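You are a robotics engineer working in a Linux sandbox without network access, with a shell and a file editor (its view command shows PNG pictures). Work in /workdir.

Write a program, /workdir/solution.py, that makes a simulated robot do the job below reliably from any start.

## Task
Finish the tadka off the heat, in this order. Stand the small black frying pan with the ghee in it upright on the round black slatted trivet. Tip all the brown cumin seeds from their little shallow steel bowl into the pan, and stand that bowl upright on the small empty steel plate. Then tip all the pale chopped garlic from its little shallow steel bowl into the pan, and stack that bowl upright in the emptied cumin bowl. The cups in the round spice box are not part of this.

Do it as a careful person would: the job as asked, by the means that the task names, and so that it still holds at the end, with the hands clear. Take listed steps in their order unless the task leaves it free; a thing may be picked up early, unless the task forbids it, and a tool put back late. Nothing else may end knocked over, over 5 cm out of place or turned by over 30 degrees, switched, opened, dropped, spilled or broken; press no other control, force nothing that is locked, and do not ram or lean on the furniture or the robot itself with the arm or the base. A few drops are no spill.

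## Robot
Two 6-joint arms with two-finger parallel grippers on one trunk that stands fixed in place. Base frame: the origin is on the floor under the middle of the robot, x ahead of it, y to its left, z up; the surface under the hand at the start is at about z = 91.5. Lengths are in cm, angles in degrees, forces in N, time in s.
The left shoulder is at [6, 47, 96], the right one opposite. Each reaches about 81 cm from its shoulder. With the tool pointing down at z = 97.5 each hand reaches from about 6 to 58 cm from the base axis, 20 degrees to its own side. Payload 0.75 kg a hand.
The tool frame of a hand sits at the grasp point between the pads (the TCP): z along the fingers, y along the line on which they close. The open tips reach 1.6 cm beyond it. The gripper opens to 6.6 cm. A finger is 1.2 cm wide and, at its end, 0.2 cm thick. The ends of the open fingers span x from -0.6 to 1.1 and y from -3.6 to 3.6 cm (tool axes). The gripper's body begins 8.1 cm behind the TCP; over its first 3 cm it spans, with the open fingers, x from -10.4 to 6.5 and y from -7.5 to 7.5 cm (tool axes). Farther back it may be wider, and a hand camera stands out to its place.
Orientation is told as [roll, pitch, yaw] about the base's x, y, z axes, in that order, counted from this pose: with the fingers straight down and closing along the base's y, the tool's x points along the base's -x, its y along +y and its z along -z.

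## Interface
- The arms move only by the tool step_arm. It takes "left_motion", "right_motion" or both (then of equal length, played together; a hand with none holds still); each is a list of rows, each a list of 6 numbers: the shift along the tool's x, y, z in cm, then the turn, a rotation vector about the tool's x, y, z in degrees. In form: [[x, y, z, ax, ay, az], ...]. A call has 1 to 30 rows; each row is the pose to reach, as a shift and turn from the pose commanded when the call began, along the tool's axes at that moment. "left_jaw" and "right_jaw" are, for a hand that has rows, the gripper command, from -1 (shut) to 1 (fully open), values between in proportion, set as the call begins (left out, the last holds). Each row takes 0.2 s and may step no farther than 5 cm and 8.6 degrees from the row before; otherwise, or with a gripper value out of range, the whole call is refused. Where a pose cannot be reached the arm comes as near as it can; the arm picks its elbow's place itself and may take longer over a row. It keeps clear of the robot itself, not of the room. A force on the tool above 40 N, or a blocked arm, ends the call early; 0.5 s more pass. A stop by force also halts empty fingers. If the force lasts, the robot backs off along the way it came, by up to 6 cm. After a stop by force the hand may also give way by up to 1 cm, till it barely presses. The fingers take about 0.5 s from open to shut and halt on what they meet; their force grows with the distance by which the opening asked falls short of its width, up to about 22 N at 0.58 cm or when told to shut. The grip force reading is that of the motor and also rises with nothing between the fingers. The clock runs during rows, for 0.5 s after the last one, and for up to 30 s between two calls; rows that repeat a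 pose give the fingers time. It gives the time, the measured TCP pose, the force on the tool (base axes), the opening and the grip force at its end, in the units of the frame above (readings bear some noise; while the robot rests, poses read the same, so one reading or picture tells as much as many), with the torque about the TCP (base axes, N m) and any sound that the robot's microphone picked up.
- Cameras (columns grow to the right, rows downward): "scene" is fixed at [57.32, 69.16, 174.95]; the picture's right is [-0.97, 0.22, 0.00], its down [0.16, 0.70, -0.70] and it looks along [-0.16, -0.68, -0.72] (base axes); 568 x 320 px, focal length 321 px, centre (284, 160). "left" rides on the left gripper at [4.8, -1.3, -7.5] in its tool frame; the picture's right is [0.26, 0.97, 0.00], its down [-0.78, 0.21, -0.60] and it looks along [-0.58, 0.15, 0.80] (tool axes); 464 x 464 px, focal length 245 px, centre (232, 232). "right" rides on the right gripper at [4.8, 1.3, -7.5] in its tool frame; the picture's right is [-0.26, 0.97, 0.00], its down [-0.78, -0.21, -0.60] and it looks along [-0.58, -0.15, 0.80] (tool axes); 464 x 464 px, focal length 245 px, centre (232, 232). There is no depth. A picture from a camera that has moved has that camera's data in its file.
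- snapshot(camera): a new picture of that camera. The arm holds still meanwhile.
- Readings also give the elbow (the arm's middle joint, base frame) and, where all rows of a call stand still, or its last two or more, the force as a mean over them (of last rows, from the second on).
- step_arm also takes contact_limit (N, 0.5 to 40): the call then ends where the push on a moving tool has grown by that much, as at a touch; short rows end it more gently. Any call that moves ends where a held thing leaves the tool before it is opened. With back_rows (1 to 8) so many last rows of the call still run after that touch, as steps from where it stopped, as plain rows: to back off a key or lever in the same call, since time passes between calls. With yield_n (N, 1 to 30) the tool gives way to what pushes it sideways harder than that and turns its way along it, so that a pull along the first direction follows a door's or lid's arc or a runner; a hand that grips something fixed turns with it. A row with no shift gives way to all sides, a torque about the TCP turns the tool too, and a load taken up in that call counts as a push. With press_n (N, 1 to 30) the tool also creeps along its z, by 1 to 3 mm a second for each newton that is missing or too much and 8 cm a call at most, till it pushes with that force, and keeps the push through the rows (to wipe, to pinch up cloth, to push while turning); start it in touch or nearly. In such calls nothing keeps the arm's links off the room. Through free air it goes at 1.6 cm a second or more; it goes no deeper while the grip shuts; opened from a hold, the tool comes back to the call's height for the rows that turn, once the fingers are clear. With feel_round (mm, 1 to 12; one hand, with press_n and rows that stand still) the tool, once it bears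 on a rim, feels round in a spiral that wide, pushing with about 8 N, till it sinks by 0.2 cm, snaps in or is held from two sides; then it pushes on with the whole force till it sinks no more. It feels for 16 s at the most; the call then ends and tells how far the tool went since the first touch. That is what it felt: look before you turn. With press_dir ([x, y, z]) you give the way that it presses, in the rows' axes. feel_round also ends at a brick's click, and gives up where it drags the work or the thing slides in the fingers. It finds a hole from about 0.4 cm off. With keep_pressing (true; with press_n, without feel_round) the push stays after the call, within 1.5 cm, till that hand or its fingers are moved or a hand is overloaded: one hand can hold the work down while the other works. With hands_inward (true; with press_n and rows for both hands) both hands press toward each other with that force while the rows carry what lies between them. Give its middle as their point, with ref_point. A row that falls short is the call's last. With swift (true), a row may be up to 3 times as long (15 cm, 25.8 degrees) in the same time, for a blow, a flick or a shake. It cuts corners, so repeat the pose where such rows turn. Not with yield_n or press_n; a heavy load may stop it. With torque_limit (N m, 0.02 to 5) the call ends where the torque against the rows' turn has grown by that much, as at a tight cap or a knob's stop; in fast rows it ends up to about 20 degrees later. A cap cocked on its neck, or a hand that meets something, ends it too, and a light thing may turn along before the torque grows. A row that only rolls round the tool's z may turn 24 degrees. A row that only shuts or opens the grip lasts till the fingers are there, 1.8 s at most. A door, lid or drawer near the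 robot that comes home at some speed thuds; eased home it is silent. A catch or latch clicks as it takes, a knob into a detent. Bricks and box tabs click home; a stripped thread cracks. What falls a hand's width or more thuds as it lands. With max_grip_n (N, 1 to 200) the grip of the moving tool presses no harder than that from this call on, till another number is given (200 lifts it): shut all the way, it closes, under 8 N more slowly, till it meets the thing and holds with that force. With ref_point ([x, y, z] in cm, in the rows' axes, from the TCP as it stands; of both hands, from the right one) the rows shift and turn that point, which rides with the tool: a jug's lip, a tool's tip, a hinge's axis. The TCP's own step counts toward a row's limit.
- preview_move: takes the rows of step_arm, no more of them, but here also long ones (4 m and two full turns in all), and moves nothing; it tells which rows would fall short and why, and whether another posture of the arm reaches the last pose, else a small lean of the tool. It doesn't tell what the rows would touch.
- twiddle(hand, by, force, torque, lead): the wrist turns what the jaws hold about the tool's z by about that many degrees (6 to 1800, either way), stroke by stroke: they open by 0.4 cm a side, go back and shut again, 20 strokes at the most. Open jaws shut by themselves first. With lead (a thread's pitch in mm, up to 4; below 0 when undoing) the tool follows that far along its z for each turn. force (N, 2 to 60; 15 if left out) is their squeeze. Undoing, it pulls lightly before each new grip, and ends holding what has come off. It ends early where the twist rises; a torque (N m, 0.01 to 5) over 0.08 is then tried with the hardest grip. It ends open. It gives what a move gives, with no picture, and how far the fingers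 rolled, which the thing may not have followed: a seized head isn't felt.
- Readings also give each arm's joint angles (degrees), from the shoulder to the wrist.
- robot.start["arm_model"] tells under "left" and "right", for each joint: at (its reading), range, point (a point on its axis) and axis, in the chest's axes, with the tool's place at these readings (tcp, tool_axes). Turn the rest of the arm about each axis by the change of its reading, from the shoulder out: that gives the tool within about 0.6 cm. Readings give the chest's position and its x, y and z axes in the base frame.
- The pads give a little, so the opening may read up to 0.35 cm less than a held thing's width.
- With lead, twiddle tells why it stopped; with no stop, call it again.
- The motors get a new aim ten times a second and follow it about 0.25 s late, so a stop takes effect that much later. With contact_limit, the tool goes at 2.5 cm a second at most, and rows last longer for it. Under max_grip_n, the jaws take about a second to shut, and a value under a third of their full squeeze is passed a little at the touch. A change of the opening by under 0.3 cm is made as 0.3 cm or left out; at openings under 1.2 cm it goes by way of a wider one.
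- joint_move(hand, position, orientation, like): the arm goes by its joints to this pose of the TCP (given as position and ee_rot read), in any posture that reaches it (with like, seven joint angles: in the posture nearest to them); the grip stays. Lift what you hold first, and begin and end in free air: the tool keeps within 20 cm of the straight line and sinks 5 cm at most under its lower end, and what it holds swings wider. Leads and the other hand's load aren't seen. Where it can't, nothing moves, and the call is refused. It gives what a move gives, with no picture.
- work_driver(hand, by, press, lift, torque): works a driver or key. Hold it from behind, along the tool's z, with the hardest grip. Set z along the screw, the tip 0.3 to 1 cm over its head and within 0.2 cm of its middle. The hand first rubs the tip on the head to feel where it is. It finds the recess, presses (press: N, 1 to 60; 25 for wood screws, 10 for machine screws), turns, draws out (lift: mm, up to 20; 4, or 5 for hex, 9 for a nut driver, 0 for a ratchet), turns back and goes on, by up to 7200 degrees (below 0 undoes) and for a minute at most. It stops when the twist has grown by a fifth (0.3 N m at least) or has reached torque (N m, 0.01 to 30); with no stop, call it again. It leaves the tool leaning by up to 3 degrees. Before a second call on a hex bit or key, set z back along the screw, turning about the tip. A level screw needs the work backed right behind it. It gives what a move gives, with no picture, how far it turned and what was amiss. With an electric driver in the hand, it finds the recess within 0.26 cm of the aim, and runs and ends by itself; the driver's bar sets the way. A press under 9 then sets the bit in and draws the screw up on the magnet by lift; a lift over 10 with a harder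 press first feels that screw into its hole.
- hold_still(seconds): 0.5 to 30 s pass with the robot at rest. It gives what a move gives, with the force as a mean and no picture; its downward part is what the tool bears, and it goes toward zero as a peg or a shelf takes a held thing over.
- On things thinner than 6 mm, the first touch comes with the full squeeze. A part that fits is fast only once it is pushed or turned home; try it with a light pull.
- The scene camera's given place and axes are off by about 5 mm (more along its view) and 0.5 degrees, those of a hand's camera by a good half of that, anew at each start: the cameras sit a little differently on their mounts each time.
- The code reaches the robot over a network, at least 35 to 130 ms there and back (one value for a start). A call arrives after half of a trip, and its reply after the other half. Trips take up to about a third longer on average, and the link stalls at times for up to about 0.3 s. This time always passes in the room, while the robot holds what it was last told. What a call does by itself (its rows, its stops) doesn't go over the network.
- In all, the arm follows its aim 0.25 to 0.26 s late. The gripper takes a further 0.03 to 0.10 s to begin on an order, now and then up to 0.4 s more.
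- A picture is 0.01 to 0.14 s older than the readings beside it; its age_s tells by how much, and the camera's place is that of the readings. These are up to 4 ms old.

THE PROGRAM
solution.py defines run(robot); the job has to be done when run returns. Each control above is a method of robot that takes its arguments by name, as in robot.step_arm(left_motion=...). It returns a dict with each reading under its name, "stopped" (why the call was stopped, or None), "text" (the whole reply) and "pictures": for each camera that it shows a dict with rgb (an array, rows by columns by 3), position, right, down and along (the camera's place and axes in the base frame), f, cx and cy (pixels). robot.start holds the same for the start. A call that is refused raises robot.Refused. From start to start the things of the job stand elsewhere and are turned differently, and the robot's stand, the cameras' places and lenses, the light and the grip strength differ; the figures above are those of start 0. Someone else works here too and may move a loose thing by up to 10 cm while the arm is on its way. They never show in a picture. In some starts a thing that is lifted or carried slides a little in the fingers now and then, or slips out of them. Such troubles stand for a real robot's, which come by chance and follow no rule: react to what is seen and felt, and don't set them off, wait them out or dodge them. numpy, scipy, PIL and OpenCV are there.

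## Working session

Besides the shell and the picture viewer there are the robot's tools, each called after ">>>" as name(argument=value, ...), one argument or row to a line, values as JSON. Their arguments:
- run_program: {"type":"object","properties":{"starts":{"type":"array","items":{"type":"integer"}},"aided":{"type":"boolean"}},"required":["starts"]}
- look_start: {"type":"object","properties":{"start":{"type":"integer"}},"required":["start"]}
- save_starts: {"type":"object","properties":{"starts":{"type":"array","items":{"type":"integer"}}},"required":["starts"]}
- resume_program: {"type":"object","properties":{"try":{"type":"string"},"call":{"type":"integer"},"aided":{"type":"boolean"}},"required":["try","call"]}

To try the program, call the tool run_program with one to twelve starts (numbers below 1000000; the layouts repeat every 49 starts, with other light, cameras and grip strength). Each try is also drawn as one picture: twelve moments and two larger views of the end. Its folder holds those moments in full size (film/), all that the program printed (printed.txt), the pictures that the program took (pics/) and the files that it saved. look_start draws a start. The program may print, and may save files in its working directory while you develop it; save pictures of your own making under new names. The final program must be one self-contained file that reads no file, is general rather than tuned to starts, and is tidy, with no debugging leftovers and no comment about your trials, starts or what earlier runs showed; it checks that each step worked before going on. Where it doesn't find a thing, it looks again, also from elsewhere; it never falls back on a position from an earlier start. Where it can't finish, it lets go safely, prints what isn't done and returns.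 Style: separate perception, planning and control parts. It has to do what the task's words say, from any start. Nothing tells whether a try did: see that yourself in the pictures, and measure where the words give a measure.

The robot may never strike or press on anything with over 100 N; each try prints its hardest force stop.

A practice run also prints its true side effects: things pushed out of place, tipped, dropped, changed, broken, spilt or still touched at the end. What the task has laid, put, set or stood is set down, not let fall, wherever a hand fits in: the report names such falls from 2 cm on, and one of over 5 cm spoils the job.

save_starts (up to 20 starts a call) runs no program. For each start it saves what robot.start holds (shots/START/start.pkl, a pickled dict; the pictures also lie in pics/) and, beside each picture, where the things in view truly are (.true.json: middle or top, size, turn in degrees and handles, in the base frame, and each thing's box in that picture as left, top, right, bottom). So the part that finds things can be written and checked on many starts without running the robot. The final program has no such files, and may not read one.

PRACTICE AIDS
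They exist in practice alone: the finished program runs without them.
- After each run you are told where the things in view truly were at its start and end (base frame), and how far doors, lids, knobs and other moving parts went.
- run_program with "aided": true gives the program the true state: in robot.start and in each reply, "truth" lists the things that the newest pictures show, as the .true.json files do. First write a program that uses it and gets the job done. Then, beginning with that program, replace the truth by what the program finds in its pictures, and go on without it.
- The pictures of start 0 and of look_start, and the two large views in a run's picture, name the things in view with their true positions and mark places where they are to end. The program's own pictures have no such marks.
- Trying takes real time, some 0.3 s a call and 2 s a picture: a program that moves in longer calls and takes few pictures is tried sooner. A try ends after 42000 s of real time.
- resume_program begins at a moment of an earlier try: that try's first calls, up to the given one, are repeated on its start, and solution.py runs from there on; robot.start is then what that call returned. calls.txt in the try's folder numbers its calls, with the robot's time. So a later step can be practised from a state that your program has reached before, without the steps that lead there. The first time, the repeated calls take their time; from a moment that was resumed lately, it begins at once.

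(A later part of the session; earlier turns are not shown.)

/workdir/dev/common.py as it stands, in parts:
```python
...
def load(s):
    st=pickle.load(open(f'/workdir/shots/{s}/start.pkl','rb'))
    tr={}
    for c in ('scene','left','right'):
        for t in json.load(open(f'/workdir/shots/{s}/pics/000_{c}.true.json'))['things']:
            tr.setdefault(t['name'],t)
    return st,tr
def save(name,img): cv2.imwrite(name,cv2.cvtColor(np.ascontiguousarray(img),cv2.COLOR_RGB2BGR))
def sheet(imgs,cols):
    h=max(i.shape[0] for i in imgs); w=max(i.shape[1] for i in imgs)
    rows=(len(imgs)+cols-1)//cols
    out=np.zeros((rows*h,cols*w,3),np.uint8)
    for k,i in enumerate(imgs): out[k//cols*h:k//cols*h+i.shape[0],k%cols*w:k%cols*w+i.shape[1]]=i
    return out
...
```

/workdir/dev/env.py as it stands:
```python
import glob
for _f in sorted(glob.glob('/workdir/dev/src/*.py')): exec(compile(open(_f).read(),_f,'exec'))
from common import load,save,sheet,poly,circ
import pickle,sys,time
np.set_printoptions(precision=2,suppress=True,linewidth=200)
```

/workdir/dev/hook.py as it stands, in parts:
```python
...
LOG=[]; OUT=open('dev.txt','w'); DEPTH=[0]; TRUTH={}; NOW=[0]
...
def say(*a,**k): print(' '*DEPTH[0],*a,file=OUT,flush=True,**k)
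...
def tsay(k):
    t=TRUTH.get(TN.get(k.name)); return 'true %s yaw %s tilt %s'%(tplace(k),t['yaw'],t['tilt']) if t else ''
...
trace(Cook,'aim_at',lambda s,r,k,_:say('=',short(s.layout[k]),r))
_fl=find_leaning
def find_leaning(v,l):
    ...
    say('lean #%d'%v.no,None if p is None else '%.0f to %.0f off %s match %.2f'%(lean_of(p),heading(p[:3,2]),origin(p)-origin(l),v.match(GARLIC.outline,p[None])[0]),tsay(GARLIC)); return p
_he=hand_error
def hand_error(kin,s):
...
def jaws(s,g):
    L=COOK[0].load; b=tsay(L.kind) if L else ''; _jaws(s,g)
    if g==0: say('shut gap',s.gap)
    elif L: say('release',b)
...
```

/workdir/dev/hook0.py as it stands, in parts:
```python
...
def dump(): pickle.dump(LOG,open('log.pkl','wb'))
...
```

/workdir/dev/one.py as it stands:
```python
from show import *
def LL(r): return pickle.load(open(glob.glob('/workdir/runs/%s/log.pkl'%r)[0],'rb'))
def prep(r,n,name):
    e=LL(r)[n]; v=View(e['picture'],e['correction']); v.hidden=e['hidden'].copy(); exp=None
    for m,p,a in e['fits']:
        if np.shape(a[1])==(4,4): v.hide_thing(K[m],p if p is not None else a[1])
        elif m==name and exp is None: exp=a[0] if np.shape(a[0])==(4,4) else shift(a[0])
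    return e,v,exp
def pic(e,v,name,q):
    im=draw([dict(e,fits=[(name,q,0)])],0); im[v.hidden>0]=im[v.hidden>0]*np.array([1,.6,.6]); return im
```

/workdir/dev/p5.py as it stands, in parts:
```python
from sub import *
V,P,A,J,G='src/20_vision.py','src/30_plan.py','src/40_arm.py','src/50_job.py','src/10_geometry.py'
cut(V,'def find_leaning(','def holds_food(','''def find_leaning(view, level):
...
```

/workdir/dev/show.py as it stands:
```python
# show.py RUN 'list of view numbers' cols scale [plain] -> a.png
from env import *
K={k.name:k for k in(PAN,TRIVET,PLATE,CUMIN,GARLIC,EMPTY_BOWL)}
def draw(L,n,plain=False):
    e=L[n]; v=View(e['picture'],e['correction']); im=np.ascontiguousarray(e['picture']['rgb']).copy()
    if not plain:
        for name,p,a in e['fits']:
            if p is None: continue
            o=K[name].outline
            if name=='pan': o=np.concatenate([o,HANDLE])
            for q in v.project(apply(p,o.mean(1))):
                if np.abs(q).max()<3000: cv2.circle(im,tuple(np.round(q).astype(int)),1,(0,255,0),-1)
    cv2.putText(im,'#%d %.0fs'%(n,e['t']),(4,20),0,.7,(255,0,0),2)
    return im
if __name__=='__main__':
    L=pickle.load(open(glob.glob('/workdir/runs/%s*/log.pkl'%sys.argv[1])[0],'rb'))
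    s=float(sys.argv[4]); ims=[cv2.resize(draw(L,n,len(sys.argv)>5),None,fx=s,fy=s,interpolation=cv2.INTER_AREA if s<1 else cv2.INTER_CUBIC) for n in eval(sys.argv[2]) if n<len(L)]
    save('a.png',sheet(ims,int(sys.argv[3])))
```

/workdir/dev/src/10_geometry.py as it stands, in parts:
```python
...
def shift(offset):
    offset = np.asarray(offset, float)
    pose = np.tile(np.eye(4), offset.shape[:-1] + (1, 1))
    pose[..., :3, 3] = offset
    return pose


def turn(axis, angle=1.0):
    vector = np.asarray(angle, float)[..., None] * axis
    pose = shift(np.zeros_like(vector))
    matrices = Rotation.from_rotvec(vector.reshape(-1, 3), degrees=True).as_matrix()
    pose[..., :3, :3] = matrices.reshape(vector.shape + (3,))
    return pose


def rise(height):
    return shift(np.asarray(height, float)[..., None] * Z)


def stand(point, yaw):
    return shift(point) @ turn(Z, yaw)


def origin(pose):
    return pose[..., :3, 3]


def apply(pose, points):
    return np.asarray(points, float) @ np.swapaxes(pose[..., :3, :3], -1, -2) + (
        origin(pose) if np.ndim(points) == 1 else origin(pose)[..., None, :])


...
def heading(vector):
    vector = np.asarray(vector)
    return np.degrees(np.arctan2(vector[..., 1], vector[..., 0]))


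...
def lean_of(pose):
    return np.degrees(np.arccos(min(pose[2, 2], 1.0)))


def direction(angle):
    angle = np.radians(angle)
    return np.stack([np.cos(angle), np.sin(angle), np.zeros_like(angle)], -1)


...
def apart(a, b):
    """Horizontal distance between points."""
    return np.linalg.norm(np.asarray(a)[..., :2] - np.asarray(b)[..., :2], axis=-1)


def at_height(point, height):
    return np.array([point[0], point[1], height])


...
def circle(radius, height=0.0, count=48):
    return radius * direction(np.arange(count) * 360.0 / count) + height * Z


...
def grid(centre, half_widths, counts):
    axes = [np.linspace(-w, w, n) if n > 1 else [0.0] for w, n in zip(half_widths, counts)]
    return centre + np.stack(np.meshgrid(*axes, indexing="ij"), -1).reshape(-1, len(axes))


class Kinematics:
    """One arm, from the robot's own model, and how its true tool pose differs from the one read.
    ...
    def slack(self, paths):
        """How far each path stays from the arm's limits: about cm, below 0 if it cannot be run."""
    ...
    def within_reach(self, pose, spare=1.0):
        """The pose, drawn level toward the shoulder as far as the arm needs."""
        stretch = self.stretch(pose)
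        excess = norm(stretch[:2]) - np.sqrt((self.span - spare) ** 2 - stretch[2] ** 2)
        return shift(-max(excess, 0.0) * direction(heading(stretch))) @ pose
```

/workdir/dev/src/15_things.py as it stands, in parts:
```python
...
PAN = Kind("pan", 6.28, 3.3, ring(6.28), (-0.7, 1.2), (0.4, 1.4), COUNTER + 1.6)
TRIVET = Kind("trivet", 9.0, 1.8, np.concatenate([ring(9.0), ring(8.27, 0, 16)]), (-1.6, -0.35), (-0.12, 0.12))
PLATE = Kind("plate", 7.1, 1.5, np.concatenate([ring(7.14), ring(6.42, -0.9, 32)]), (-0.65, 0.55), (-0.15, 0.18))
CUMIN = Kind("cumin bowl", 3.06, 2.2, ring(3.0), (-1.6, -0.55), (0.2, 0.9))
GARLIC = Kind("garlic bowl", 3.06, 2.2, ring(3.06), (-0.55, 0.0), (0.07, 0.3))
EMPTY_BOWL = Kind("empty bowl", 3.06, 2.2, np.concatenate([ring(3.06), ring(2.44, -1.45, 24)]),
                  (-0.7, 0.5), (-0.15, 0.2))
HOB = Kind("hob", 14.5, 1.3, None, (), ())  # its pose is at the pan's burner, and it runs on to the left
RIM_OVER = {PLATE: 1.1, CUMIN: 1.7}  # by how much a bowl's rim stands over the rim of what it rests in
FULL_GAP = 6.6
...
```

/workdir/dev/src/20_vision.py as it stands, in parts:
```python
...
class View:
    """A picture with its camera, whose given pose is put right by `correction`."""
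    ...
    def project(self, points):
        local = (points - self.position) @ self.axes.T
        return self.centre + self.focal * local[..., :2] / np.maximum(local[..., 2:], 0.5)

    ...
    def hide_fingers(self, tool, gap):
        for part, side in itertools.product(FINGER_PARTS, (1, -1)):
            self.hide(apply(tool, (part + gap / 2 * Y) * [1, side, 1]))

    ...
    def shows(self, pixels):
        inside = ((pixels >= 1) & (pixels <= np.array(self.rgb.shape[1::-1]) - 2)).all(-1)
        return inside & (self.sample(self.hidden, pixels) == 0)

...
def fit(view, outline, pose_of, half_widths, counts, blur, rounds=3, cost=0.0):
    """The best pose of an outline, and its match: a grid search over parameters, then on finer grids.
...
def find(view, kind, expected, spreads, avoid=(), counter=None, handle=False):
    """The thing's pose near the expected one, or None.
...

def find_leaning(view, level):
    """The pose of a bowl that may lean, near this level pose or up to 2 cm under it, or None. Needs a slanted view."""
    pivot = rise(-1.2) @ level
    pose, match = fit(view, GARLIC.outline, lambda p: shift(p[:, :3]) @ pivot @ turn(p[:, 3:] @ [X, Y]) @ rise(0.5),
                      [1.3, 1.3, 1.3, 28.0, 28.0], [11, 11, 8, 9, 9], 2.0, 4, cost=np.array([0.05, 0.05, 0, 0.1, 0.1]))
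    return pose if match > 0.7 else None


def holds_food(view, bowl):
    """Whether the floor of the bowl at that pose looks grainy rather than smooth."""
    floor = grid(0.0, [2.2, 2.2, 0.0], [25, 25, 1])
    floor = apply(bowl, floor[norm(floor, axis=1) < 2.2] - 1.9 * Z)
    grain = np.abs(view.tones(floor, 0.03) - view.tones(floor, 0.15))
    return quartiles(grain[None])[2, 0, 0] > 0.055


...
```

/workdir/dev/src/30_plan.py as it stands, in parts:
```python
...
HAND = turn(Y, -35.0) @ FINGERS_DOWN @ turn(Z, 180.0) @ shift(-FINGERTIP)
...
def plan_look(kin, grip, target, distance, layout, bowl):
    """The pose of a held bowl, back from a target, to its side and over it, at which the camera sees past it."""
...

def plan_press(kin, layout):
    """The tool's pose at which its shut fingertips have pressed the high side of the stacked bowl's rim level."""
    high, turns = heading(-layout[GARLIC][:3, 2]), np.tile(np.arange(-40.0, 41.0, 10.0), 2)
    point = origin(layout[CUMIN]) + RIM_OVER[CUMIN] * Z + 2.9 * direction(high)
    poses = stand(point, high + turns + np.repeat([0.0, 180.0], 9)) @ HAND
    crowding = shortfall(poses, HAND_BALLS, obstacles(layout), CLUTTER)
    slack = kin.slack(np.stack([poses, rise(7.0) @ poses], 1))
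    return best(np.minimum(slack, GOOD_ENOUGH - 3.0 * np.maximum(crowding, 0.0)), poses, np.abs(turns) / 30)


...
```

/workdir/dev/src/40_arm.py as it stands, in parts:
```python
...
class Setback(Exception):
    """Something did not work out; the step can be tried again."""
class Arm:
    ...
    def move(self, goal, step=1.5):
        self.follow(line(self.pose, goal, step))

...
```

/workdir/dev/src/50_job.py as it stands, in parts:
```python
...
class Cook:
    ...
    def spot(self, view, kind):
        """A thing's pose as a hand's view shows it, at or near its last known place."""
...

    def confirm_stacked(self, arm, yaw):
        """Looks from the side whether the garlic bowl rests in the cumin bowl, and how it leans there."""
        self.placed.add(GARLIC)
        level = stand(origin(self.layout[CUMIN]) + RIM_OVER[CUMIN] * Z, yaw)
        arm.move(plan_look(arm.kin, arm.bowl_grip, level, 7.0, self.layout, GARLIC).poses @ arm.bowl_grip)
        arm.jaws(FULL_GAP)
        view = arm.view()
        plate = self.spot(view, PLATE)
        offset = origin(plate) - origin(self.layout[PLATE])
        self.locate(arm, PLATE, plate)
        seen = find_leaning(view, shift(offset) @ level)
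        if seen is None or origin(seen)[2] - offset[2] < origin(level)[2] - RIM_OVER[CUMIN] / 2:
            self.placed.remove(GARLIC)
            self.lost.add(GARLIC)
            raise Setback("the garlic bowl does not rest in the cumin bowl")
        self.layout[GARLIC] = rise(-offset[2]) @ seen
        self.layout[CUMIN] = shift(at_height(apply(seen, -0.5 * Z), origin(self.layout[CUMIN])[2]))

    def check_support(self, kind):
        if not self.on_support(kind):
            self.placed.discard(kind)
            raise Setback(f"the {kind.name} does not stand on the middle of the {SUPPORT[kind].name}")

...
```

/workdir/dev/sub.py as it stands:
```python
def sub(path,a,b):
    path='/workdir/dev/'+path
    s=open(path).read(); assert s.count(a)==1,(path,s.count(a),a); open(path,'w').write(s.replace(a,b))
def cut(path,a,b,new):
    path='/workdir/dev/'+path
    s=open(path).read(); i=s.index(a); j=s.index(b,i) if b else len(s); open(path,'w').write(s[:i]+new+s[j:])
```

```bash
cd /workdir; cut -c1-220 runs/020_start34/dev.txt; cd dev; python show.py 020_start34 'range(9)' 3 0.9
```

```text
 yaw 84.63982051786434 [ 30.35 -21.42  95.78] true [ 30.  -21.4  95.8] yaw -24.0 tilt 4 true [ 29.7  -22.    93.05] yaw -172.0 tilt 0
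 true [ 28.9 -21.5  95.8] yaw -36.0 tilt 25
 sight #0 plate [ 28.9 -22.   93.9]@0 moved 0.4 vis 88 true [ 29.7  -22.    93.05] yaw -172.0 tilt 0
 lean #0 15 to -137 off [-1.01 -0.3  -0.51] match 1.10 true [ 28.9 -21.5  95.8] yaw -36.0 tilt 25
 believed lean 15.18698558799606 [ 28.  -21.8  95.3]@86 [ 28.1 -21.7  94.1]@0 true [ 28.6 -21.4  94.1] yaw 126.0 tilt 0 {'name': 'garlic bowl', 'centre': [28.9, -21.5, 94.7], 'size': [6.2, 6.2, 2.2], 'yaw': -36.0, 'tilt'
 379 press_level
  379 inspect right plate  (14.0,9.5,5.0)
   sight #1 plate [ 31.  -22.5  92.6]@0 moved 2.2 vis 71 true [ 29.7  -22.    93.05] yaw -172.0 tilt 0
   sight #2 plate [ 30.6 -22.5  92.8]@0 moved 0.4 vis 75 true [ 29.7  -22.    93.05] yaw -172.0 tilt 0
   sight #3 plate [ 30.5 -22.4  92.9]@0 moved 0.1 vis 75 true [ 29.7  -22.    93.05] yaw -172.0 tilt 0
   hand_error [ 1.3 -2.1  2. ] disagree 0.08
   = [ 30.  -22.3  93. ]@0 skew [2.3 1.5 1.8] h -0.53 bias [0. 0.]
  shut gap 0.0
  nudge -0.50 [ 31.43 -19.98  96.45] true [ 28.8 -21.4  95.8] yaw -35.0 tilt 4 true [ 28.6 -21.4  94.1] yaw 126.0 tilt 0
  nudge -0.50 [ 31.41 -20.05  95.93] true [ 29.  -21.2  96. ] yaw -35.0 tilt 5 true [ 28.8 -21.3  94.3] yaw 126.0 tilt 6
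  nudge -0.13 [ 31.43 -20.03  95.8 ] true [ 29.1 -21.1  96.1] yaw -35.0 tilt 7 true [ 28.8 -21.2  94.4] yaw 126.0 tilt 8
  nudge 0.60 [ 31.31 -20.17  95.67] true [ 29.4 -20.8  95.8] yaw -37.0 tilt 9 true [ 29.2 -20.9  94.1] yaw 127.0 tilt 0
  lowered to [-0.01 -0.11 -0.12]
  sight #4 plate [ 29.9 -22.5  93.5]@0 moved 0.2 vis 90 true [ 29.7  -22.    93.05] yaw -172.0 tilt 0
  lean #4 10 to 56 off [ 0.49  1.14 -1.87] match 0.88 true [ 29.4 -20.8  95.8] yaw -37.0 tilt 9
  !! the garlic bowl does not rest in the cumin bowl
 believed lean 15.18698558799606 [ 29.  -22.3  95.3]@86 [ 29.1 -22.2  94.1]@0 true [ 29.2 -20.9  94.1] yaw 127.0 tilt 0 true [ 29.4 -20.8  95.8] yaw -37.0 tilt 9
 414 press_level
  414 inspect right plate  (14.0,9.5,5.0)
   sight #5 plate [ 29.9 -22.3  92.6]@0 moved 0.2 vis 81 true [ 29.7  -22.    93.05] yaw -172.0 tilt 0
   sight #6 plate [ 30.  -22.3  93. ]@0 moved 0.1 vis 75 true [ 29.7  -22.    93.05] yaw -172.0 tilt 0
   sight #7 plate [ 30.  -22.3  93. ]@0 moved 0.1 vis 77 true [ 29.7  -22.    93.05] yaw -172.0 tilt 0
   hand_error [-0.4  0.6 -0.3] disagree 0.03
   = [ 30.1 -22.3  93. ]@0 skew [1.9 2.1 1.5] h -0.45 bias [0. 0.]
  shut gap 0.0
  nudge -0.50 [ 31.41 -20.03  96.26] true [ 29.4 -20.8  95.8] yaw -37.0 tilt 9 true [ 29.2 -20.9  94.1] yaw 127.0 tilt 0
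  nudge -0.47 [ 31.41 -20.    95.85] true [ 29.3 -20.9  95.8] yaw -36.0 tilt 8 true [ 29.2 -20.9  94.1] yaw 127.0 tilt 0
  nudge 0.64 [ 31.25 -20.24  95.62] true [ 29.3 -20.9  95.8] yaw -36.0 tilt 8 true [ 29.2 -20.9  94.1] yaw 127.0 tilt 0
  lowered to [-0.19 -0.18 -0.16]
  sight #8 plate [ 30.1 -22.5  93.4]@0 moved 0.1 vis 90 true [ 29.7  -22.    93.05] yaw -172.0 tilt 0
  lean #8 9 to -161 off [ 0.3   0.84 -0.33] match 0.92 true [ 29.3 -20.9  95.8] yaw -36.0 tilt 8
 believed lean 9.019293556038638 [ 29.6 -21.3  95.5]@33 [ 29.7 -21.3  94.1]@0 true [ 29.2 -20.9  94.1] yaw 127.0 tilt 0 true [ 29.3 -20.9  95.8] yaw -36.0 tilt 8
 left mount [0. 0. 0.]
 right mount [-0.16  0.04  0.14]
```

View /workdir/dev/a.png

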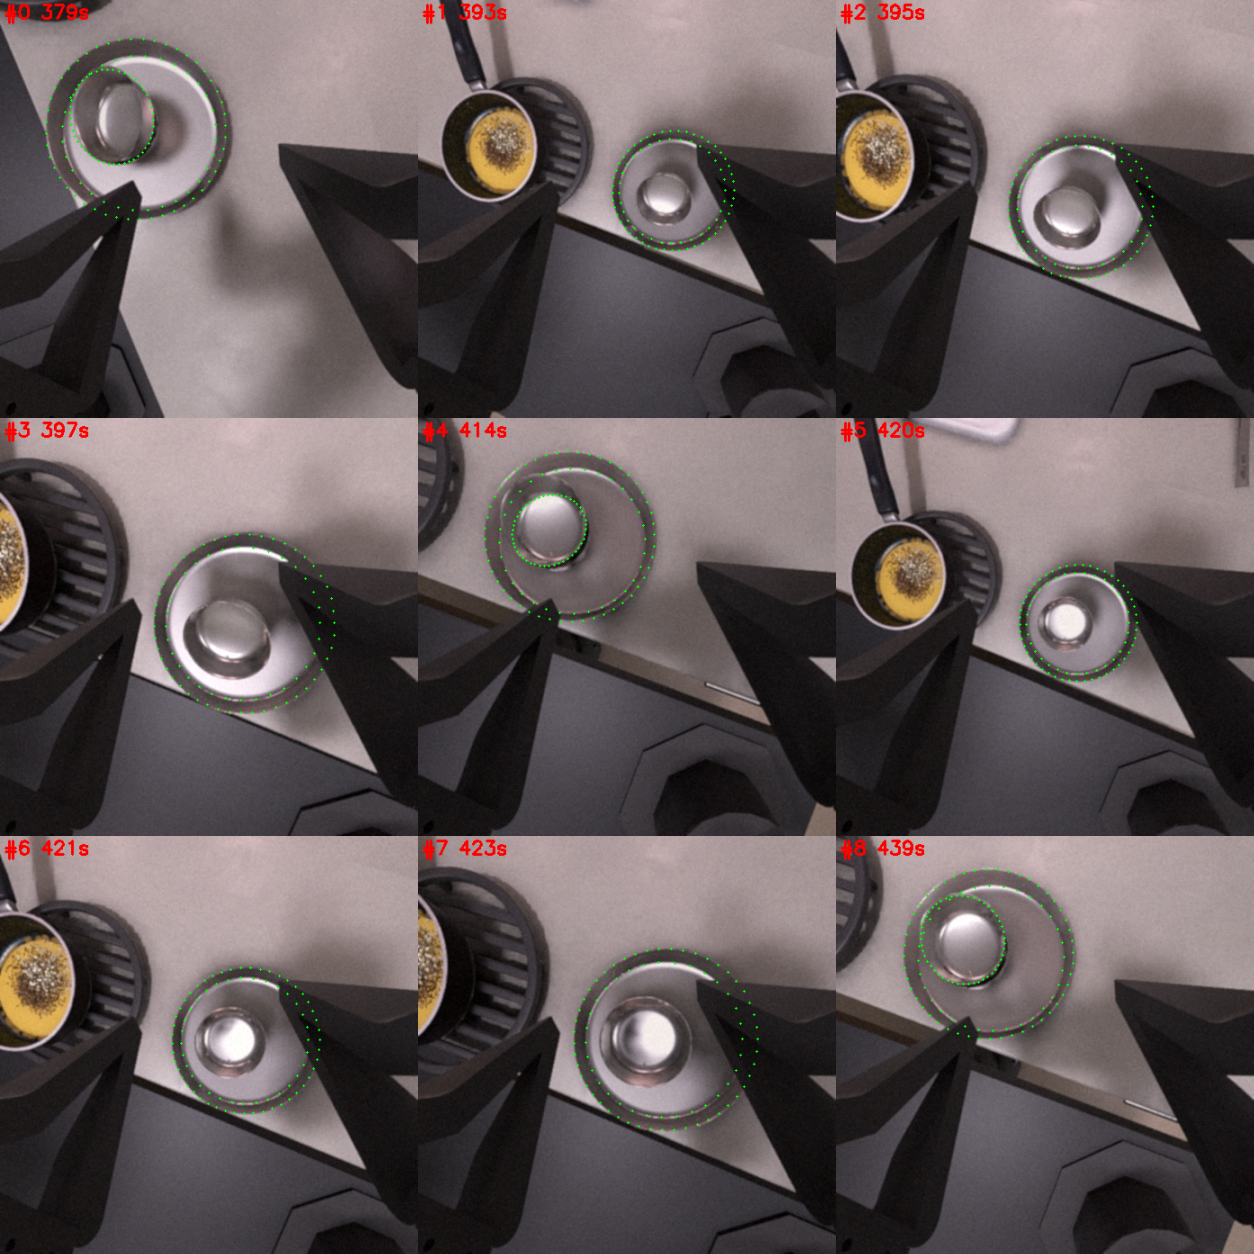

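```bash
cd /workdir/dev
cat > t9.py <<'E'
from one import *
L=LL('020_start34')
def pv(n):
    e=L[n]; v=View(e['picture'],e['correction']); v.hidden=e['hidden'].copy()
    p=[p for m,p,a in e['fits'] if m=='plate'][0]
    v.position=v.position-origin(p)+[29.7,-22,PLATE.top]
    return v
class Joint:
    def __init__(s,vs): s.vs=vs
    def match(s,o,p,b=.7): return np.mean([v.match(o,p,b) for v in s.vs],0)
def fl(view,level,zw=0.5):
    pivot = rise(-1.1) @ level
    return fit(view, GARLIC.outline, lambda p: shift(p[:, :3]) @ pivot @ turn(p[:, 3:] @ [X, Y]) @ rise(1.1),
                      [1.5, 1.5, zw, 28.0, 28.0], [13, 13, 3, 9, 9], 2.0, 4, cost=np.array([0.05, 0.05, .05, 0.1, 0.1]))
ims=[]
for ns in ([0],[3],[0,3],[0,2],[0,1,2,3],[4],[7],[4,7],[4,6],[8],[8,7],[8,6],[4,8]):
    vs=[pv(n) for n in ns]; t=time.time(); lv=shift([29.7,-21.5,95.8])
    p,m=fl(Joint(vs),lv); dt=time.time()-t
    q,m2=fit(Joint(vs),GARLIC.outline,lambda p: shift(p)@rise(-1.7)@lv,[1.5,1.5,.5],[13,13,3],2.0)
    print(ns,'lean %.0f to %.0f'%(lean_of(p),heading(p[:3,2])),apply(p,-1.1*Z).round(1),'match %.2f'%m,'low %.2f'%m2,'%.1fs'%dt)
    if ns in([0,3],[4,7],[8,7]):
        for n,v in zip(ns,vs):
            im=cv2.resize(L[n]['picture']['rgb'],None,fx=3,fy=3,interpolation=cv2.INTER_CUBIC); px=v.project(apply(p,circle(3.06,0,32)))
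            for u in px: cv2.circle(im,tuple(np.round(u*3+1).astype(int)),1,(0,255,0),-1)
            c=np.round(px.mean(0)*3).astype(int); ims.append(np.pad(im,((210,210),(210,210),(0,0)))[c[1]:c[1]+420,c[0]:c[0]+420])
save('a.png',sheet(ims[::2]+ims[1::2],3))
E
python t9.py
```

```text
[0] lean 17 to -143 [ 29.2 -21.7  94.5] match 1.07 low 0.81 0.5s
[3] lean 25 to 176 [ 28.7 -21.5  94.8] match 1.32 low 0.91 0.4s
[0, 3] lean 19 to 169 [ 28.8 -21.6  94.6] match 0.90 low 0.70 0.8s
[0, 2] lean 20 to -175 [ 28.9 -21.5  94.4] match 1.06 low 0.86 0.8s
[0, 1, 2, 3] lean 19 to 172 [ 28.8 -21.5  94.5] match 1.02 low 0.88 1.5s
[4] lean 8 to -168 [ 29.4 -20.9  94.5] match 0.89 low 0.87 0.5s
[7] lean 4 to -143 [ 29.4 -20.9  94.9] match 1.28 low 0.85 0.4s
[4, 7] lean 5 to -153 [ 29.3 -20.9  94.7] match 1.05 low 0.72 0.8s
[4, 6] lean 5 to -149 [ 29.3 -20.9  94.7] match 0.97 low 0.65 0.9s
[8] lean 6 to -146 [ 29.3 -20.8  94.5] match 0.93 low 0.89 0.4s
[8, 7] lean 7 to -158 [ 29.2 -20.9  94.6] match 1.03 low 0.73 0.8s
[8, 6] lean 7 to -162 [ 29.3 -20.9  94.6] match 0.98 low 0.69 0.8s
[4, 8] lean 5 to -135 [ 29.3 -20.8  94.6] match 0.83 low 0.80 0.8s
```

View /workdir/dev/a.png

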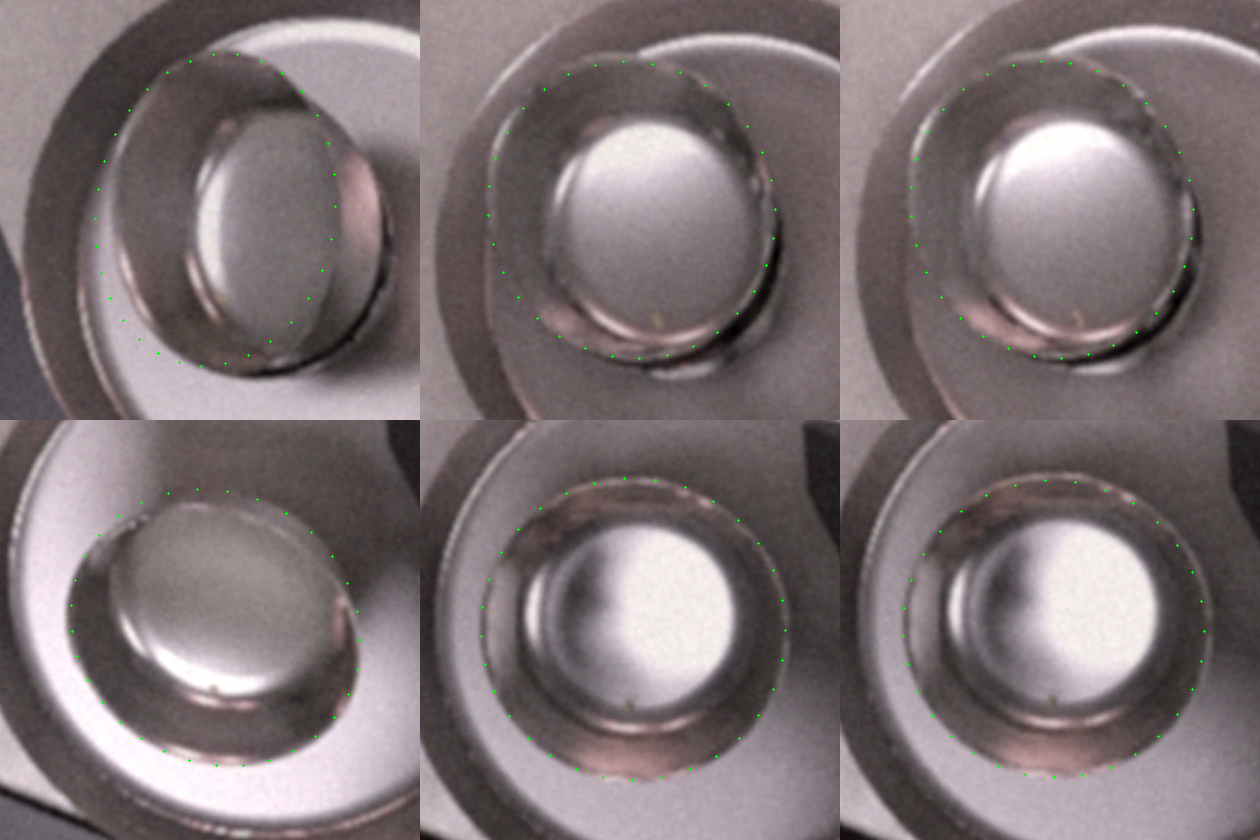

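```bash
cd /workdir/dev; cat > t10.py <<'E'
from one import *
import os
S=[]
for f in sorted(glob.glob('/workdir/runs/0[12]*/log.pkl')):
    r=f.split('/')[-2]
    if r<'011': continue
    try: L=LL(r)
    except Exception: continue
    for n,e in enumerate(L):
        T=e.get('truth',{})
        if 'tool' not in e or e['gap']<2 or not all(k in T for k in('garlic bowl','cumin bowl','chilli plate')): continue
        g,c,p=(np.array(T[k]['centre']) for k in('garlic bowl','cumin bowl','chilli plate'))
        if apart(c,p)>3 or c[2]>93.3: continue
        st=apart(g,c)<1 and g[2]<95.1
        v=View(e['picture'],e['correction']); v.hidden=e['hidden'].copy()
        if norm(v.position-c)>24 or not v.shows(v.project(c+circle(3,2))).mean()>.6: continue
        pl=find(v,PLATE,shift(at_height(p,PLATE.top)),[[2.5,2.5,3.2]])
        if pl is None: print(r,n,'no plate'); continue
        S.append((r,n,st,T['garlic bowl' if st else 'cumin bowl']['tilt'],c,at_height(p,PLATE.top)-origin(pl),e))
pickle.dump(S,open('stack.pkl','wb')); print(len(S),[(s[0][1:3]+s[0][9:],s[1],int(s[2]),s[3]) for s in S])
E
python t10.py
```

```text
35 [('110', 23, 0, 0), ('110', 31, 0, 0), ('110', 40, 1, 6), ('121', 39, 0, 0), ('1216', 26, 0, 0), ('1216', 46, 1, 8), ('1219', 39, 0, 0), ('1219', 56, 1, 13), ('124', 35, 0, 0), ('124', 52, 1, 5), ('1619', 43, 0, 0), ('1619', 58, 1, 6), ('1623', 23, 0, 0), ('1623', 33, 1, 9), ('1634', 22, 0, 0), ('164', 36, 0, 0), ('164', 51, 1, 7), ('171', 51, 0, 0), ('1723', 39, 0, 0), ('1723', 52, 1, 8), ('1726', 58, 0, 0), ('1726', 75, 1, 18), ('1726', 78, 1, 18), ('1734', 34, 0, 0), ('1734', 59, 1, 28), ('1734', 62, 1, 28), ('1734', 63, 1, 28), ('1734', 66, 1, 28), ('2034', 0, 1, 25), ('2034', 2, 1, 25), ('2034', 3, 1, 25), ('2034', 4, 1, 9), ('2034', 6, 1, 9), ('2034',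 7, 1, 9), ('2034', 8, 1, 8)]
```

```bash
cd /workdir/dev; cat > t11.py <<'E'
from one import *
S=pickle.load(open('stack.pkl','rb'))
def fl(view,level,zw=0.4,outline=GARLIC.outline):
    pivot = rise(-1.1) @ level
    def attempt(tilt):
        return fit(view, outline, lambda p: shift(p[:, :3]) @ pivot @ turn((tilt+p[:, 3:]) @ [X, Y]) @ rise(1.1),
                      [1.4, 1.4, zw, 3.0, 3.0], [15, 15, 3, 1, 1], 2.0, 3, cost=np.array([0.05, 0.05, .05, 0., 0.]))
    A=[attempt(t) for t in grid(0.0,[24,24],[5,5])]
    return max(A,key=lambda a:a[1]-(lean_of(a[0])/28)**2*.1)
def f0(view,level,zw=0.5):
    pivot = rise(-1.1) @ level
    return fit(view, GARLIC.outline, lambda p: shift(p[:, :3]) @ pivot @ turn(p[:, 3:] @ [X, Y]) @ rise(1.1),
                      [1.5, 1.5, zw, 28.0, 28.0], [13, 13, 3, 9, 9], 2.0, 4, cost=np.array([0.05, 0.05, .05, 0.1, 0.1]))
for r,n,st,tilt,c,off,e in S:
    v=View(e['picture'],e['correction']); v.hidden=e['hidden'].copy(); v.position=v.position+off
    lv=shift(c+[.3,-.2,2.8]); out=[]
    for f in(f0,fl):
        t=time.time(); p,m=f(v,lv); out.append('lean %2.0f to %4.0f dz %+.1f dxy %.1f m %.2f |'%(lean_of(p),heading(p[:3,2]),apply(p,-1.1*Z)[2]-c[2]-1.7,apart(apply(p,-1.1*Z),c),m))
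    lo=[fit(v,o,lambda p: shift(p)@rise(-1.7)@lv,[1.5,1.5,.4],[15,15,3],2.0)[1] for o in(GARLIC.outline,EMPTY_BOWL.outline)]
    ray=c+2.8*Z-v.position
    print('%-9s %2d %s %2d'%(r[1:3]+r[9:],n,'ST' if st else '--',tilt),'sl %2.0f d %2.0f'%(np.degrees(np.arctan2(norm(ray[:2]),-ray[2])),norm(ray)),*out,'low %.2f %.2f'%tuple(lo))
print(time.time()-t)
E
python t11.py
```

```text
110       23 --  0 sl 13 d 13 lean 16 to   44 dz -0.5 dxy 0.5 m 0.84 | lean 17 to   39 dz -0.4 dxy 0.5 m 0.83 | low 1.04 1.02
110       31 --  0 sl 44 d 17 lean 14 to -176 dz -0.3 dxy 0.7 m 0.94 | lean 14 to -174 dz -0.2 dxy 0.8 m 0.94 | low 1.07 0.89
110       40 ST  6 sl 19 d 14 lean  7 to   -7 dz +0.1 dxy 0.5 m 0.99 | lean  8 to   -9 dz +0.1 dxy 0.5 m 0.99 | low 0.86 0.78
121       39 --  0 sl 19 d 15 lean 17 to   19 dz -0.4 dxy 0.4 m 0.85 | lean 17 to   18 dz -0.4 dxy 0.4 m 0.85 | low 0.84 0.91
1216      26 --  0 sl 17 d 14 lean 12 to   57 dz -0.4 dxy 0.5 m 0.91 | lean 20 to   50 dz -0.2 dxy 0.4 m 0.89 | low 1.01 1.04
1216      46 ST  8 sl 17 d 16 lean  6 to  148 dz -0.0 dxy 0.1 m 1.10 | lean  3 to  135 dz +0.0 dxy 0.1 m 1.08 | low 0.89 0.89
1219      39 --  0 sl 19 d 14 lean 16 to   46 dz -0.2 dxy 0.5 m 0.82 | lean 18 to   43 dz -0.1 dxy 0.5 m 0.80 | low 0.83 0.93
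1219      56 ST 13 sl 17 d 16 lean 20 to  -45 dz +0.1 dxy 0.2 m 1.06 | lean 19 to  -46 dz +0.1 dxy 0.2 m 1.05 | low 0.90 0.87
124       35 --  0 sl 19 d 14 lean 21 to   20 dz -0.3 dxy 0.5 m 0.83 | lean 20 to   34 dz -0.2 dxy 0.5 m 0.82 | low 0.92 1.00
124       52 ST  5 sl 17 d 16 lean 11 to   47 dz -0.1 dxy 0.1 m 0.98 | lean 11 to   28 dz -0.2 dxy 0.1 m 0.96 | low 0.90 0.92
1619      43 --  0 sl 19 d 14 lean 20 to   20 dz -0.4 dxy 0.5 m 0.80 | lean 22 to   27 dz -0.1 dxy 0.5 m 0.78 | low 0.83 0.91
1619      58 ST  6 sl 16 d 16 lean  8 to  -66 dz -0.2 dxy 0.1 m 0.94 | lean  9 to  -75 dz -0.2 dxy 0.1 m 0.94 | low 0.78 0.82
1623      23 --  0 sl 18 d 14 lean 18 to   26 dz -0.5 dxy 0.6 m 0.81 | lean 21 to   42 dz -0.1 dxy 0.6 m 0.76 | low 0.94 0.96
1623      33 ST  9 sl 15 d 16 lean 13 to -178 dz -0.2 dxy 0.1 m 1.29 | lean 15 to -174 dz -0.2 dxy 0.1 m 1.29 | low 0.86 0.84
1634      22 --  0 sl 20 d 14 lean 14 to -145 dz +0.3 dxy 0.6 m 0.72 | lean 17 to   -2 dz -0.3 dxy 0.7 m 0.77 | low 0.75 0.83
164       36 --  0 sl 18 d 14 lean 19 to   33 dz -0.2 dxy 0.5 m 0.79 | lean 20 to   32 dz -0.2 dxy 0.5 m 0.79 | low 0.94 1.01
164       51 ST  7 sl 16 d 16 lean 15 to  -60 dz +0.0 dxy 0.3 m 1.10 | lean 16 to  -59 dz +0.1 dxy 0.3 m 1.09 | low 0.81 0.84
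171       51 --  0 sl 17 d 15 lean 18 to   17 dz -0.3 dxy 0.4 m 0.80 | lean 22 to   13 dz -0.3 dxy 0.4 m 0.80 | low 0.82 0.93
1723      39 --  0 sl 20 d 14 lean 20 to   40 dz -0.2 dxy 0.6 m 0.74 | lean 20 to   41 dz -0.2 dxy 0.6 m 0.73 | low 0.82 0.94
1723      52 ST  8 sl 15 d 16 lean  5 to   81 dz -0.2 dxy 0.0 m 1.16 | lean  5 to   74 dz -0.2 dxy 0.0 m 1.15 | low 0.91 0.88
1726      58 --  0 sl 17 d 15 lean 22 to   29 dz -0.3 dxy 0.4 m 0.82 | lean 17 to   18 dz -0.2 dxy 0.7 m 0.73 | low 0.78 0.91
1726      75 ST 18 sl 13 d 16 lean  7 to -153 dz +0.0 dxy 0.2 m 1.08 | lean 17 to  -83 dz +0.1 dxy 0.1 m 1.14 | low 0.82 0.83
1726      78 ST 18 sl 36 d 20 lean  3 to  -59 dz -0.1 dxy 0.6 m 1.28 | lean  3 to  -76 dz +0.0 dxy 0.7 m 1.28 | low 1.18 1.02
1734      34 --  0 sl 19 d 14 lean  9 to -101 dz +0.4 dxy 0.7 m 0.64 | lean 37 to   40 dz +0.1 dxy 2.0 m 0.99 | low 0.68 0.80
1734      59 ST 28 sl 16 d 16 lean 23 to  172 dz +0.1 dxy 0.4 m 0.98 | lean 24 to  175 dz +0.2 dxy 0.4 m 0.97 | low 0.77 0.67
1734      62 ST 28 sl 15 d 19 lean  8 to  148 dz -0.1 dxy 0.3 m 0.82 | lean 14 to  -74 dz -0.1 dxy 0.0 m 0.84 | low 0.76 0.70
1734      63 ST 28 sl 20 d 13 lean 13 to -122 dz -0.3 dxy 0.3 m 0.96 | lean 28 to  173 dz +0.0 dxy 0.4 m 1.10 | low 0.86 0.75
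1734      66 ST 28 sl 22 d 18 lean 12 to  -79 dz -0.4 dxy 0.6 m 0.97 | lean 13 to  -77 dz -0.3 dxy 0.6 m 0.97 | low 0.80 0.72
2034       0 ST 25 sl 33 d 18 lean 16 to -140 dz -0.3 dxy 0.6 m 1.08 | lean 17 to -145 dz -0.1 dxy 0.7 m 1.07 | low 0.81 0.66
2034       2 ST 25 sl  6 d 20 lean 25 to  178 dz -0.1 dxy 0.2 m 1.32 | lean 27 to  178 dz -0.0 dxy 0.3 m 1.33 | low 1.09 0.82
2034       3 ST 25 sl  7 d 15 lean 25 to  177 dz +0.1 dxy 0.2 m 1.32 | lean 25 to  177 dz +0.1 dxy 0.2 m 1.32 | low 0.91 0.69
2034       4 ST  9 sl 31 d 18 lean  6 to -150 dz -0.1 dxy 0.2 m 0.88 | lean  9 to -168 dz -0.2 dxy 0.2 m 0.89 | low 0.87 0.70
2034       6 ST  9 sl  4 d 19 lean  8 to  -96 dz +0.2 dxy 0.2 m 1.13 | lean  5 to  -39 dz +0.1 dxy 0.1 m 1.12 | low 0.91 0.91
2034       7 ST  9 sl  5 d 15 lean 12 to    4 dz +0.0 dxy 0.1 m 1.27 | lean  4 to  169 dz -0.0 dxy 0.2 m 1.27 | low 0.85 0.94
2034       8 ST  8 sl 32 d 18 lean  6 to -146 dz -0.2 dxy 0.1 m 0.92 | lean  6 to -147 dz -0.2 dxy 0.1 m 0.93 | low 0.89 0.67
1.8451969623565674
```

```bash
cd /workdir/dev; cat > ed1.py <<'E'
from sub import *
cut('src/20_vision.py','def find_leaning(','def holds_food(','''class Views(list):
    """Several views, in which an outline is matched at once."""

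    def match(self, outline, poses, blur):
        return np.mean([view.match(outline, poses, blur) for view in self], 0)


def find_stacked(views, lower):
    """The pose of the bowl that rests, perhaps leaning, in the bowl near that pose; None if there is no second bowl."""
    middle, views = rise(RIM_OVER[CUMIN] - GARLIC.height / 2) @ lower, Views(views)

    def attempt(tilt):
        def pose_of(p):
            return shift(p[:, :3]) @ middle @ turn((tilt + p[:, 3:]) @ [X, Y]) @ rise(GARLIC.height / 2)

        pose, match = fit(views, GARLIC.outline, pose_of, [1.4, 1.4, 0.4, 4.0, 4.0], [15, 15, 3, 1, 1], 2.0,
                          cost=np.array([0.05, 0.05, 0.05, 0.0, 0.0]))
        return pose, match - (lean_of(pose) / 120) ** 2

    pose, match = max(map(attempt, grid(0.0, [24.0, 24.0], [5, 5])), key=lambda pair: pair[1])
    _, alone = fit(views, EMPTY_BOWL.outline, lambda p: shift(p) @ lower, [1.4, 1.4, 0.4], [15, 15, 3], 2.0)
    return pose if match > alone - 0.03 else None


''')
cut('src/30_plan.py','def plan_press(','    high, turns','''def plan_stack_views(kin, yaw, layout):
    """The tool's poses for looking at the stacked bowls from above and from either side."""
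    stack = stand(origin(layout[CUMIN]) + RIM_OVER[CUMIN] * Z, yaw)
    sides = [plan_look(kin, grip, stack, 7.0, layout, GARLIC).poses @ grip for grip in map(rim_grip, (1, -1))]
    return [kin.within_reach(stack @ shift([1.5, 0.0, 5.5]) @ HAND), *sides]


def plan_press(kin, layout):
    """The tool's pose at which its shut fingertips have pressed the high side of the stacked bowl's rim level."""
''')
sub('src/30_plan.py','point = origin(layout[CUMIN]) + RIM_OVER[CUMIN] * Z + 2.9 * direction(high)','point = origin(layout[CUMIN]) + (RIM_OVER[CUMIN] + 0.55) * Z + 3.0 * direction(high)')
cut('src/50_job.py','    def confirm_stacked(','    def check_support(','''    def confirm_stacked(self, arm, yaw):
        """Looks whether the garlic bowl rests in the cumin bowl, and how it leans. The plate ties the views together."""
        self.placed.add(GARLIC)
        arm.jaws(FULL_GAP)
        views = []
        for pose in plan_stack_views(arm.kin, yaw, self.layout):
            arm.move(pose, 2.5)
            view = arm.view()
            view.position += origin(self.layout[PLATE]) - origin(self.spot(view, PLATE))
            views.append(view)
        seen = find_stacked(views, self.layout[CUMIN])
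        if seen is None:
            self.placed.remove(GARLIC)
            self.lost.add(GARLIC)
            raise Setback("the garlic bowl does not rest in the cumin bowl")
        self.layout[GARLIC] = seen
        self.layout[CUMIN] = shift(at_height(apply(seen, -GARLIC.height * Z), origin(self.layout[CUMIN])[2]))

''')
cut('hook.py','_fl=find_leaning','_he=hand_error','''_fl=find_stacked
def find_stacked(vs,l):
    p=_fl(vs,l)
    for v in vs: LOG[v.no]['fits'].append(('garlic bowl',None if p is None else shift(apply(LOG[v.no]['correction'],LOG[v.no]['picture']['position'])-v.position)@p,(l,[0,0,0])))
    say('lean #%d'%v.no,None if p is None else '%.0f to %.0f off %s match %s'%(lean_of(p),heading(p[:3,2]),origin(p)-origin(l),[round(float(v.match(GARLIC.outline,p[None])[0]),2) for v in vs]),tsay(GARLIC)); return p
''')
E
python ed1.py; cat > t12.py <<'E'
from one import *
S={(s[0][1:3]+s[0][9:],s[1]):s for s in pickle.load(open('stack.pkl','rb'))}
for r,ns in (('2034',[0,3]),('2034',[0,2]),('2034',[4,7]),('2034',[8,7]),('2034',[4,8,7]),('2034',[4,6]),('1734',[59,63]),('1734',[59,63,66]),('1726',[75,78]),('110',[23,31])):
    vs=[]
    for n in ns:
        _,_,st,tilt,c,off,e=S[r,n]; v=View(e['picture'],e['correction']); v.hidden=e['hidden'].copy(); v.position=v.position+off; vs.append(v)
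    t=time.time(); p=find_stacked(vs,shift(c+[.3,-.2,1.1]))
    print(r,ns,st,tilt,None if p is None else ('lean %.0f to %.0f'%(lean_of(p),heading(p[:3,2])),(apply(p,-2.2*Z)-c).round(1),(apply(p,-1.1*Z)-c).round(1)),'%.1f'%(time.time()-t))
# visibility of the planned views
st=load(34)[0]; kin=Kinematics(st['arm_model']['right'],np.array(st['chest position']))
lay={PAN:stand([27.3,0,96.6],29),TRIVET:shift([28.4,-2.3,93.3]),PLATE:shift([29.7,-21.5,93]),CUMIN:shift([29.7,-21.5,94.1]),GARLIC:shift([29.7,-21.5,95.8]),HOB:shift([64,12.7,HOB.top])}
e=S['2034',0][-1]; pic=e['picture']
for pose in plan_stack_views(kin,85,lay):
    v=View(pic,pose@inv(e['tool'])@e['correction']); v.hide_fingers(pose,6.6); ray=origin(lay[GARLIC])-v.position
    print(origin(pose).round(1),'slant %.0f head %.0f'%(np.degrees(np.arctan2(norm(ray[:2]),-ray[2])),heading(ray)),[v.shows(v.project(apply(lay[k],circle(k.radius)))).mean().round(2) for k in(GARLIC,PLATE)],kin.slack(pose[None]).round(1))
E
python t12.py
```

```text
2034 [0, 3] True 25 ('lean 19 to 171', array([ 0.5, -0.2,  0.6]), array([ 0.2, -0.1,  1.6])) 3.5
2034 [0, 2] True 25 ('lean 22 to -175', array([ 0.7, -0.1,  0.5]), array([ 0.3, -0.1,  1.5])) 4.4
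2034 [4, 7] True 9 ('lean 6 to -145', array([0.3, 0.1, 0.5]), array([0.2, 0.1, 1.5])) 4.6
2034 [8, 7] True 9 ('lean 9 to -156', array([0.3, 0.1, 0.4]), array([0.1, 0.1, 1.4])) 4.9
2034 [4, 8, 7] True 9 ('lean 6 to -138', array([0.2, 0.2, 0.4]), array([0.2, 0.1, 1.5])) 7.8
2034 [4, 6] True 9 ('lean 6 to -153', array([0.2, 0. , 0.6]), array([ 0.2, -0. ,  1.7])) 5.3
1734 [59, 63] True 28 ('lean 28 to 177', array([ 0.9, -0.3,  0.8]), array([ 0.4, -0.2,  1.7])) 5.6
1734 [59, 63, 66] True 28 ('lean 26 to -91', array([0.2, 0.5, 0.8]), array([0.2, 0. , 1.7])) 8.1
1726 [75, 78] True 18 ('lean 19 to -108', array([0.3, 0.4, 0.7]), array([0.1, 0. , 1.7])) 5.5
110 [23, 31] False 0 None 5.5
[ 29.7 -21.2 102.4] slant 5 head 170 [np.float64(1.0), np.float64(0.75)] 11.7
[ 33.  -29.3 102.9] slant 29 head 111 [np.float64(1.0), np.float64(0.88)] 12.4
[ 25.1 -28.6 102.9] slant 27 head 75 [np.float64(1.0), np.float64(0.69)] 11.4
```

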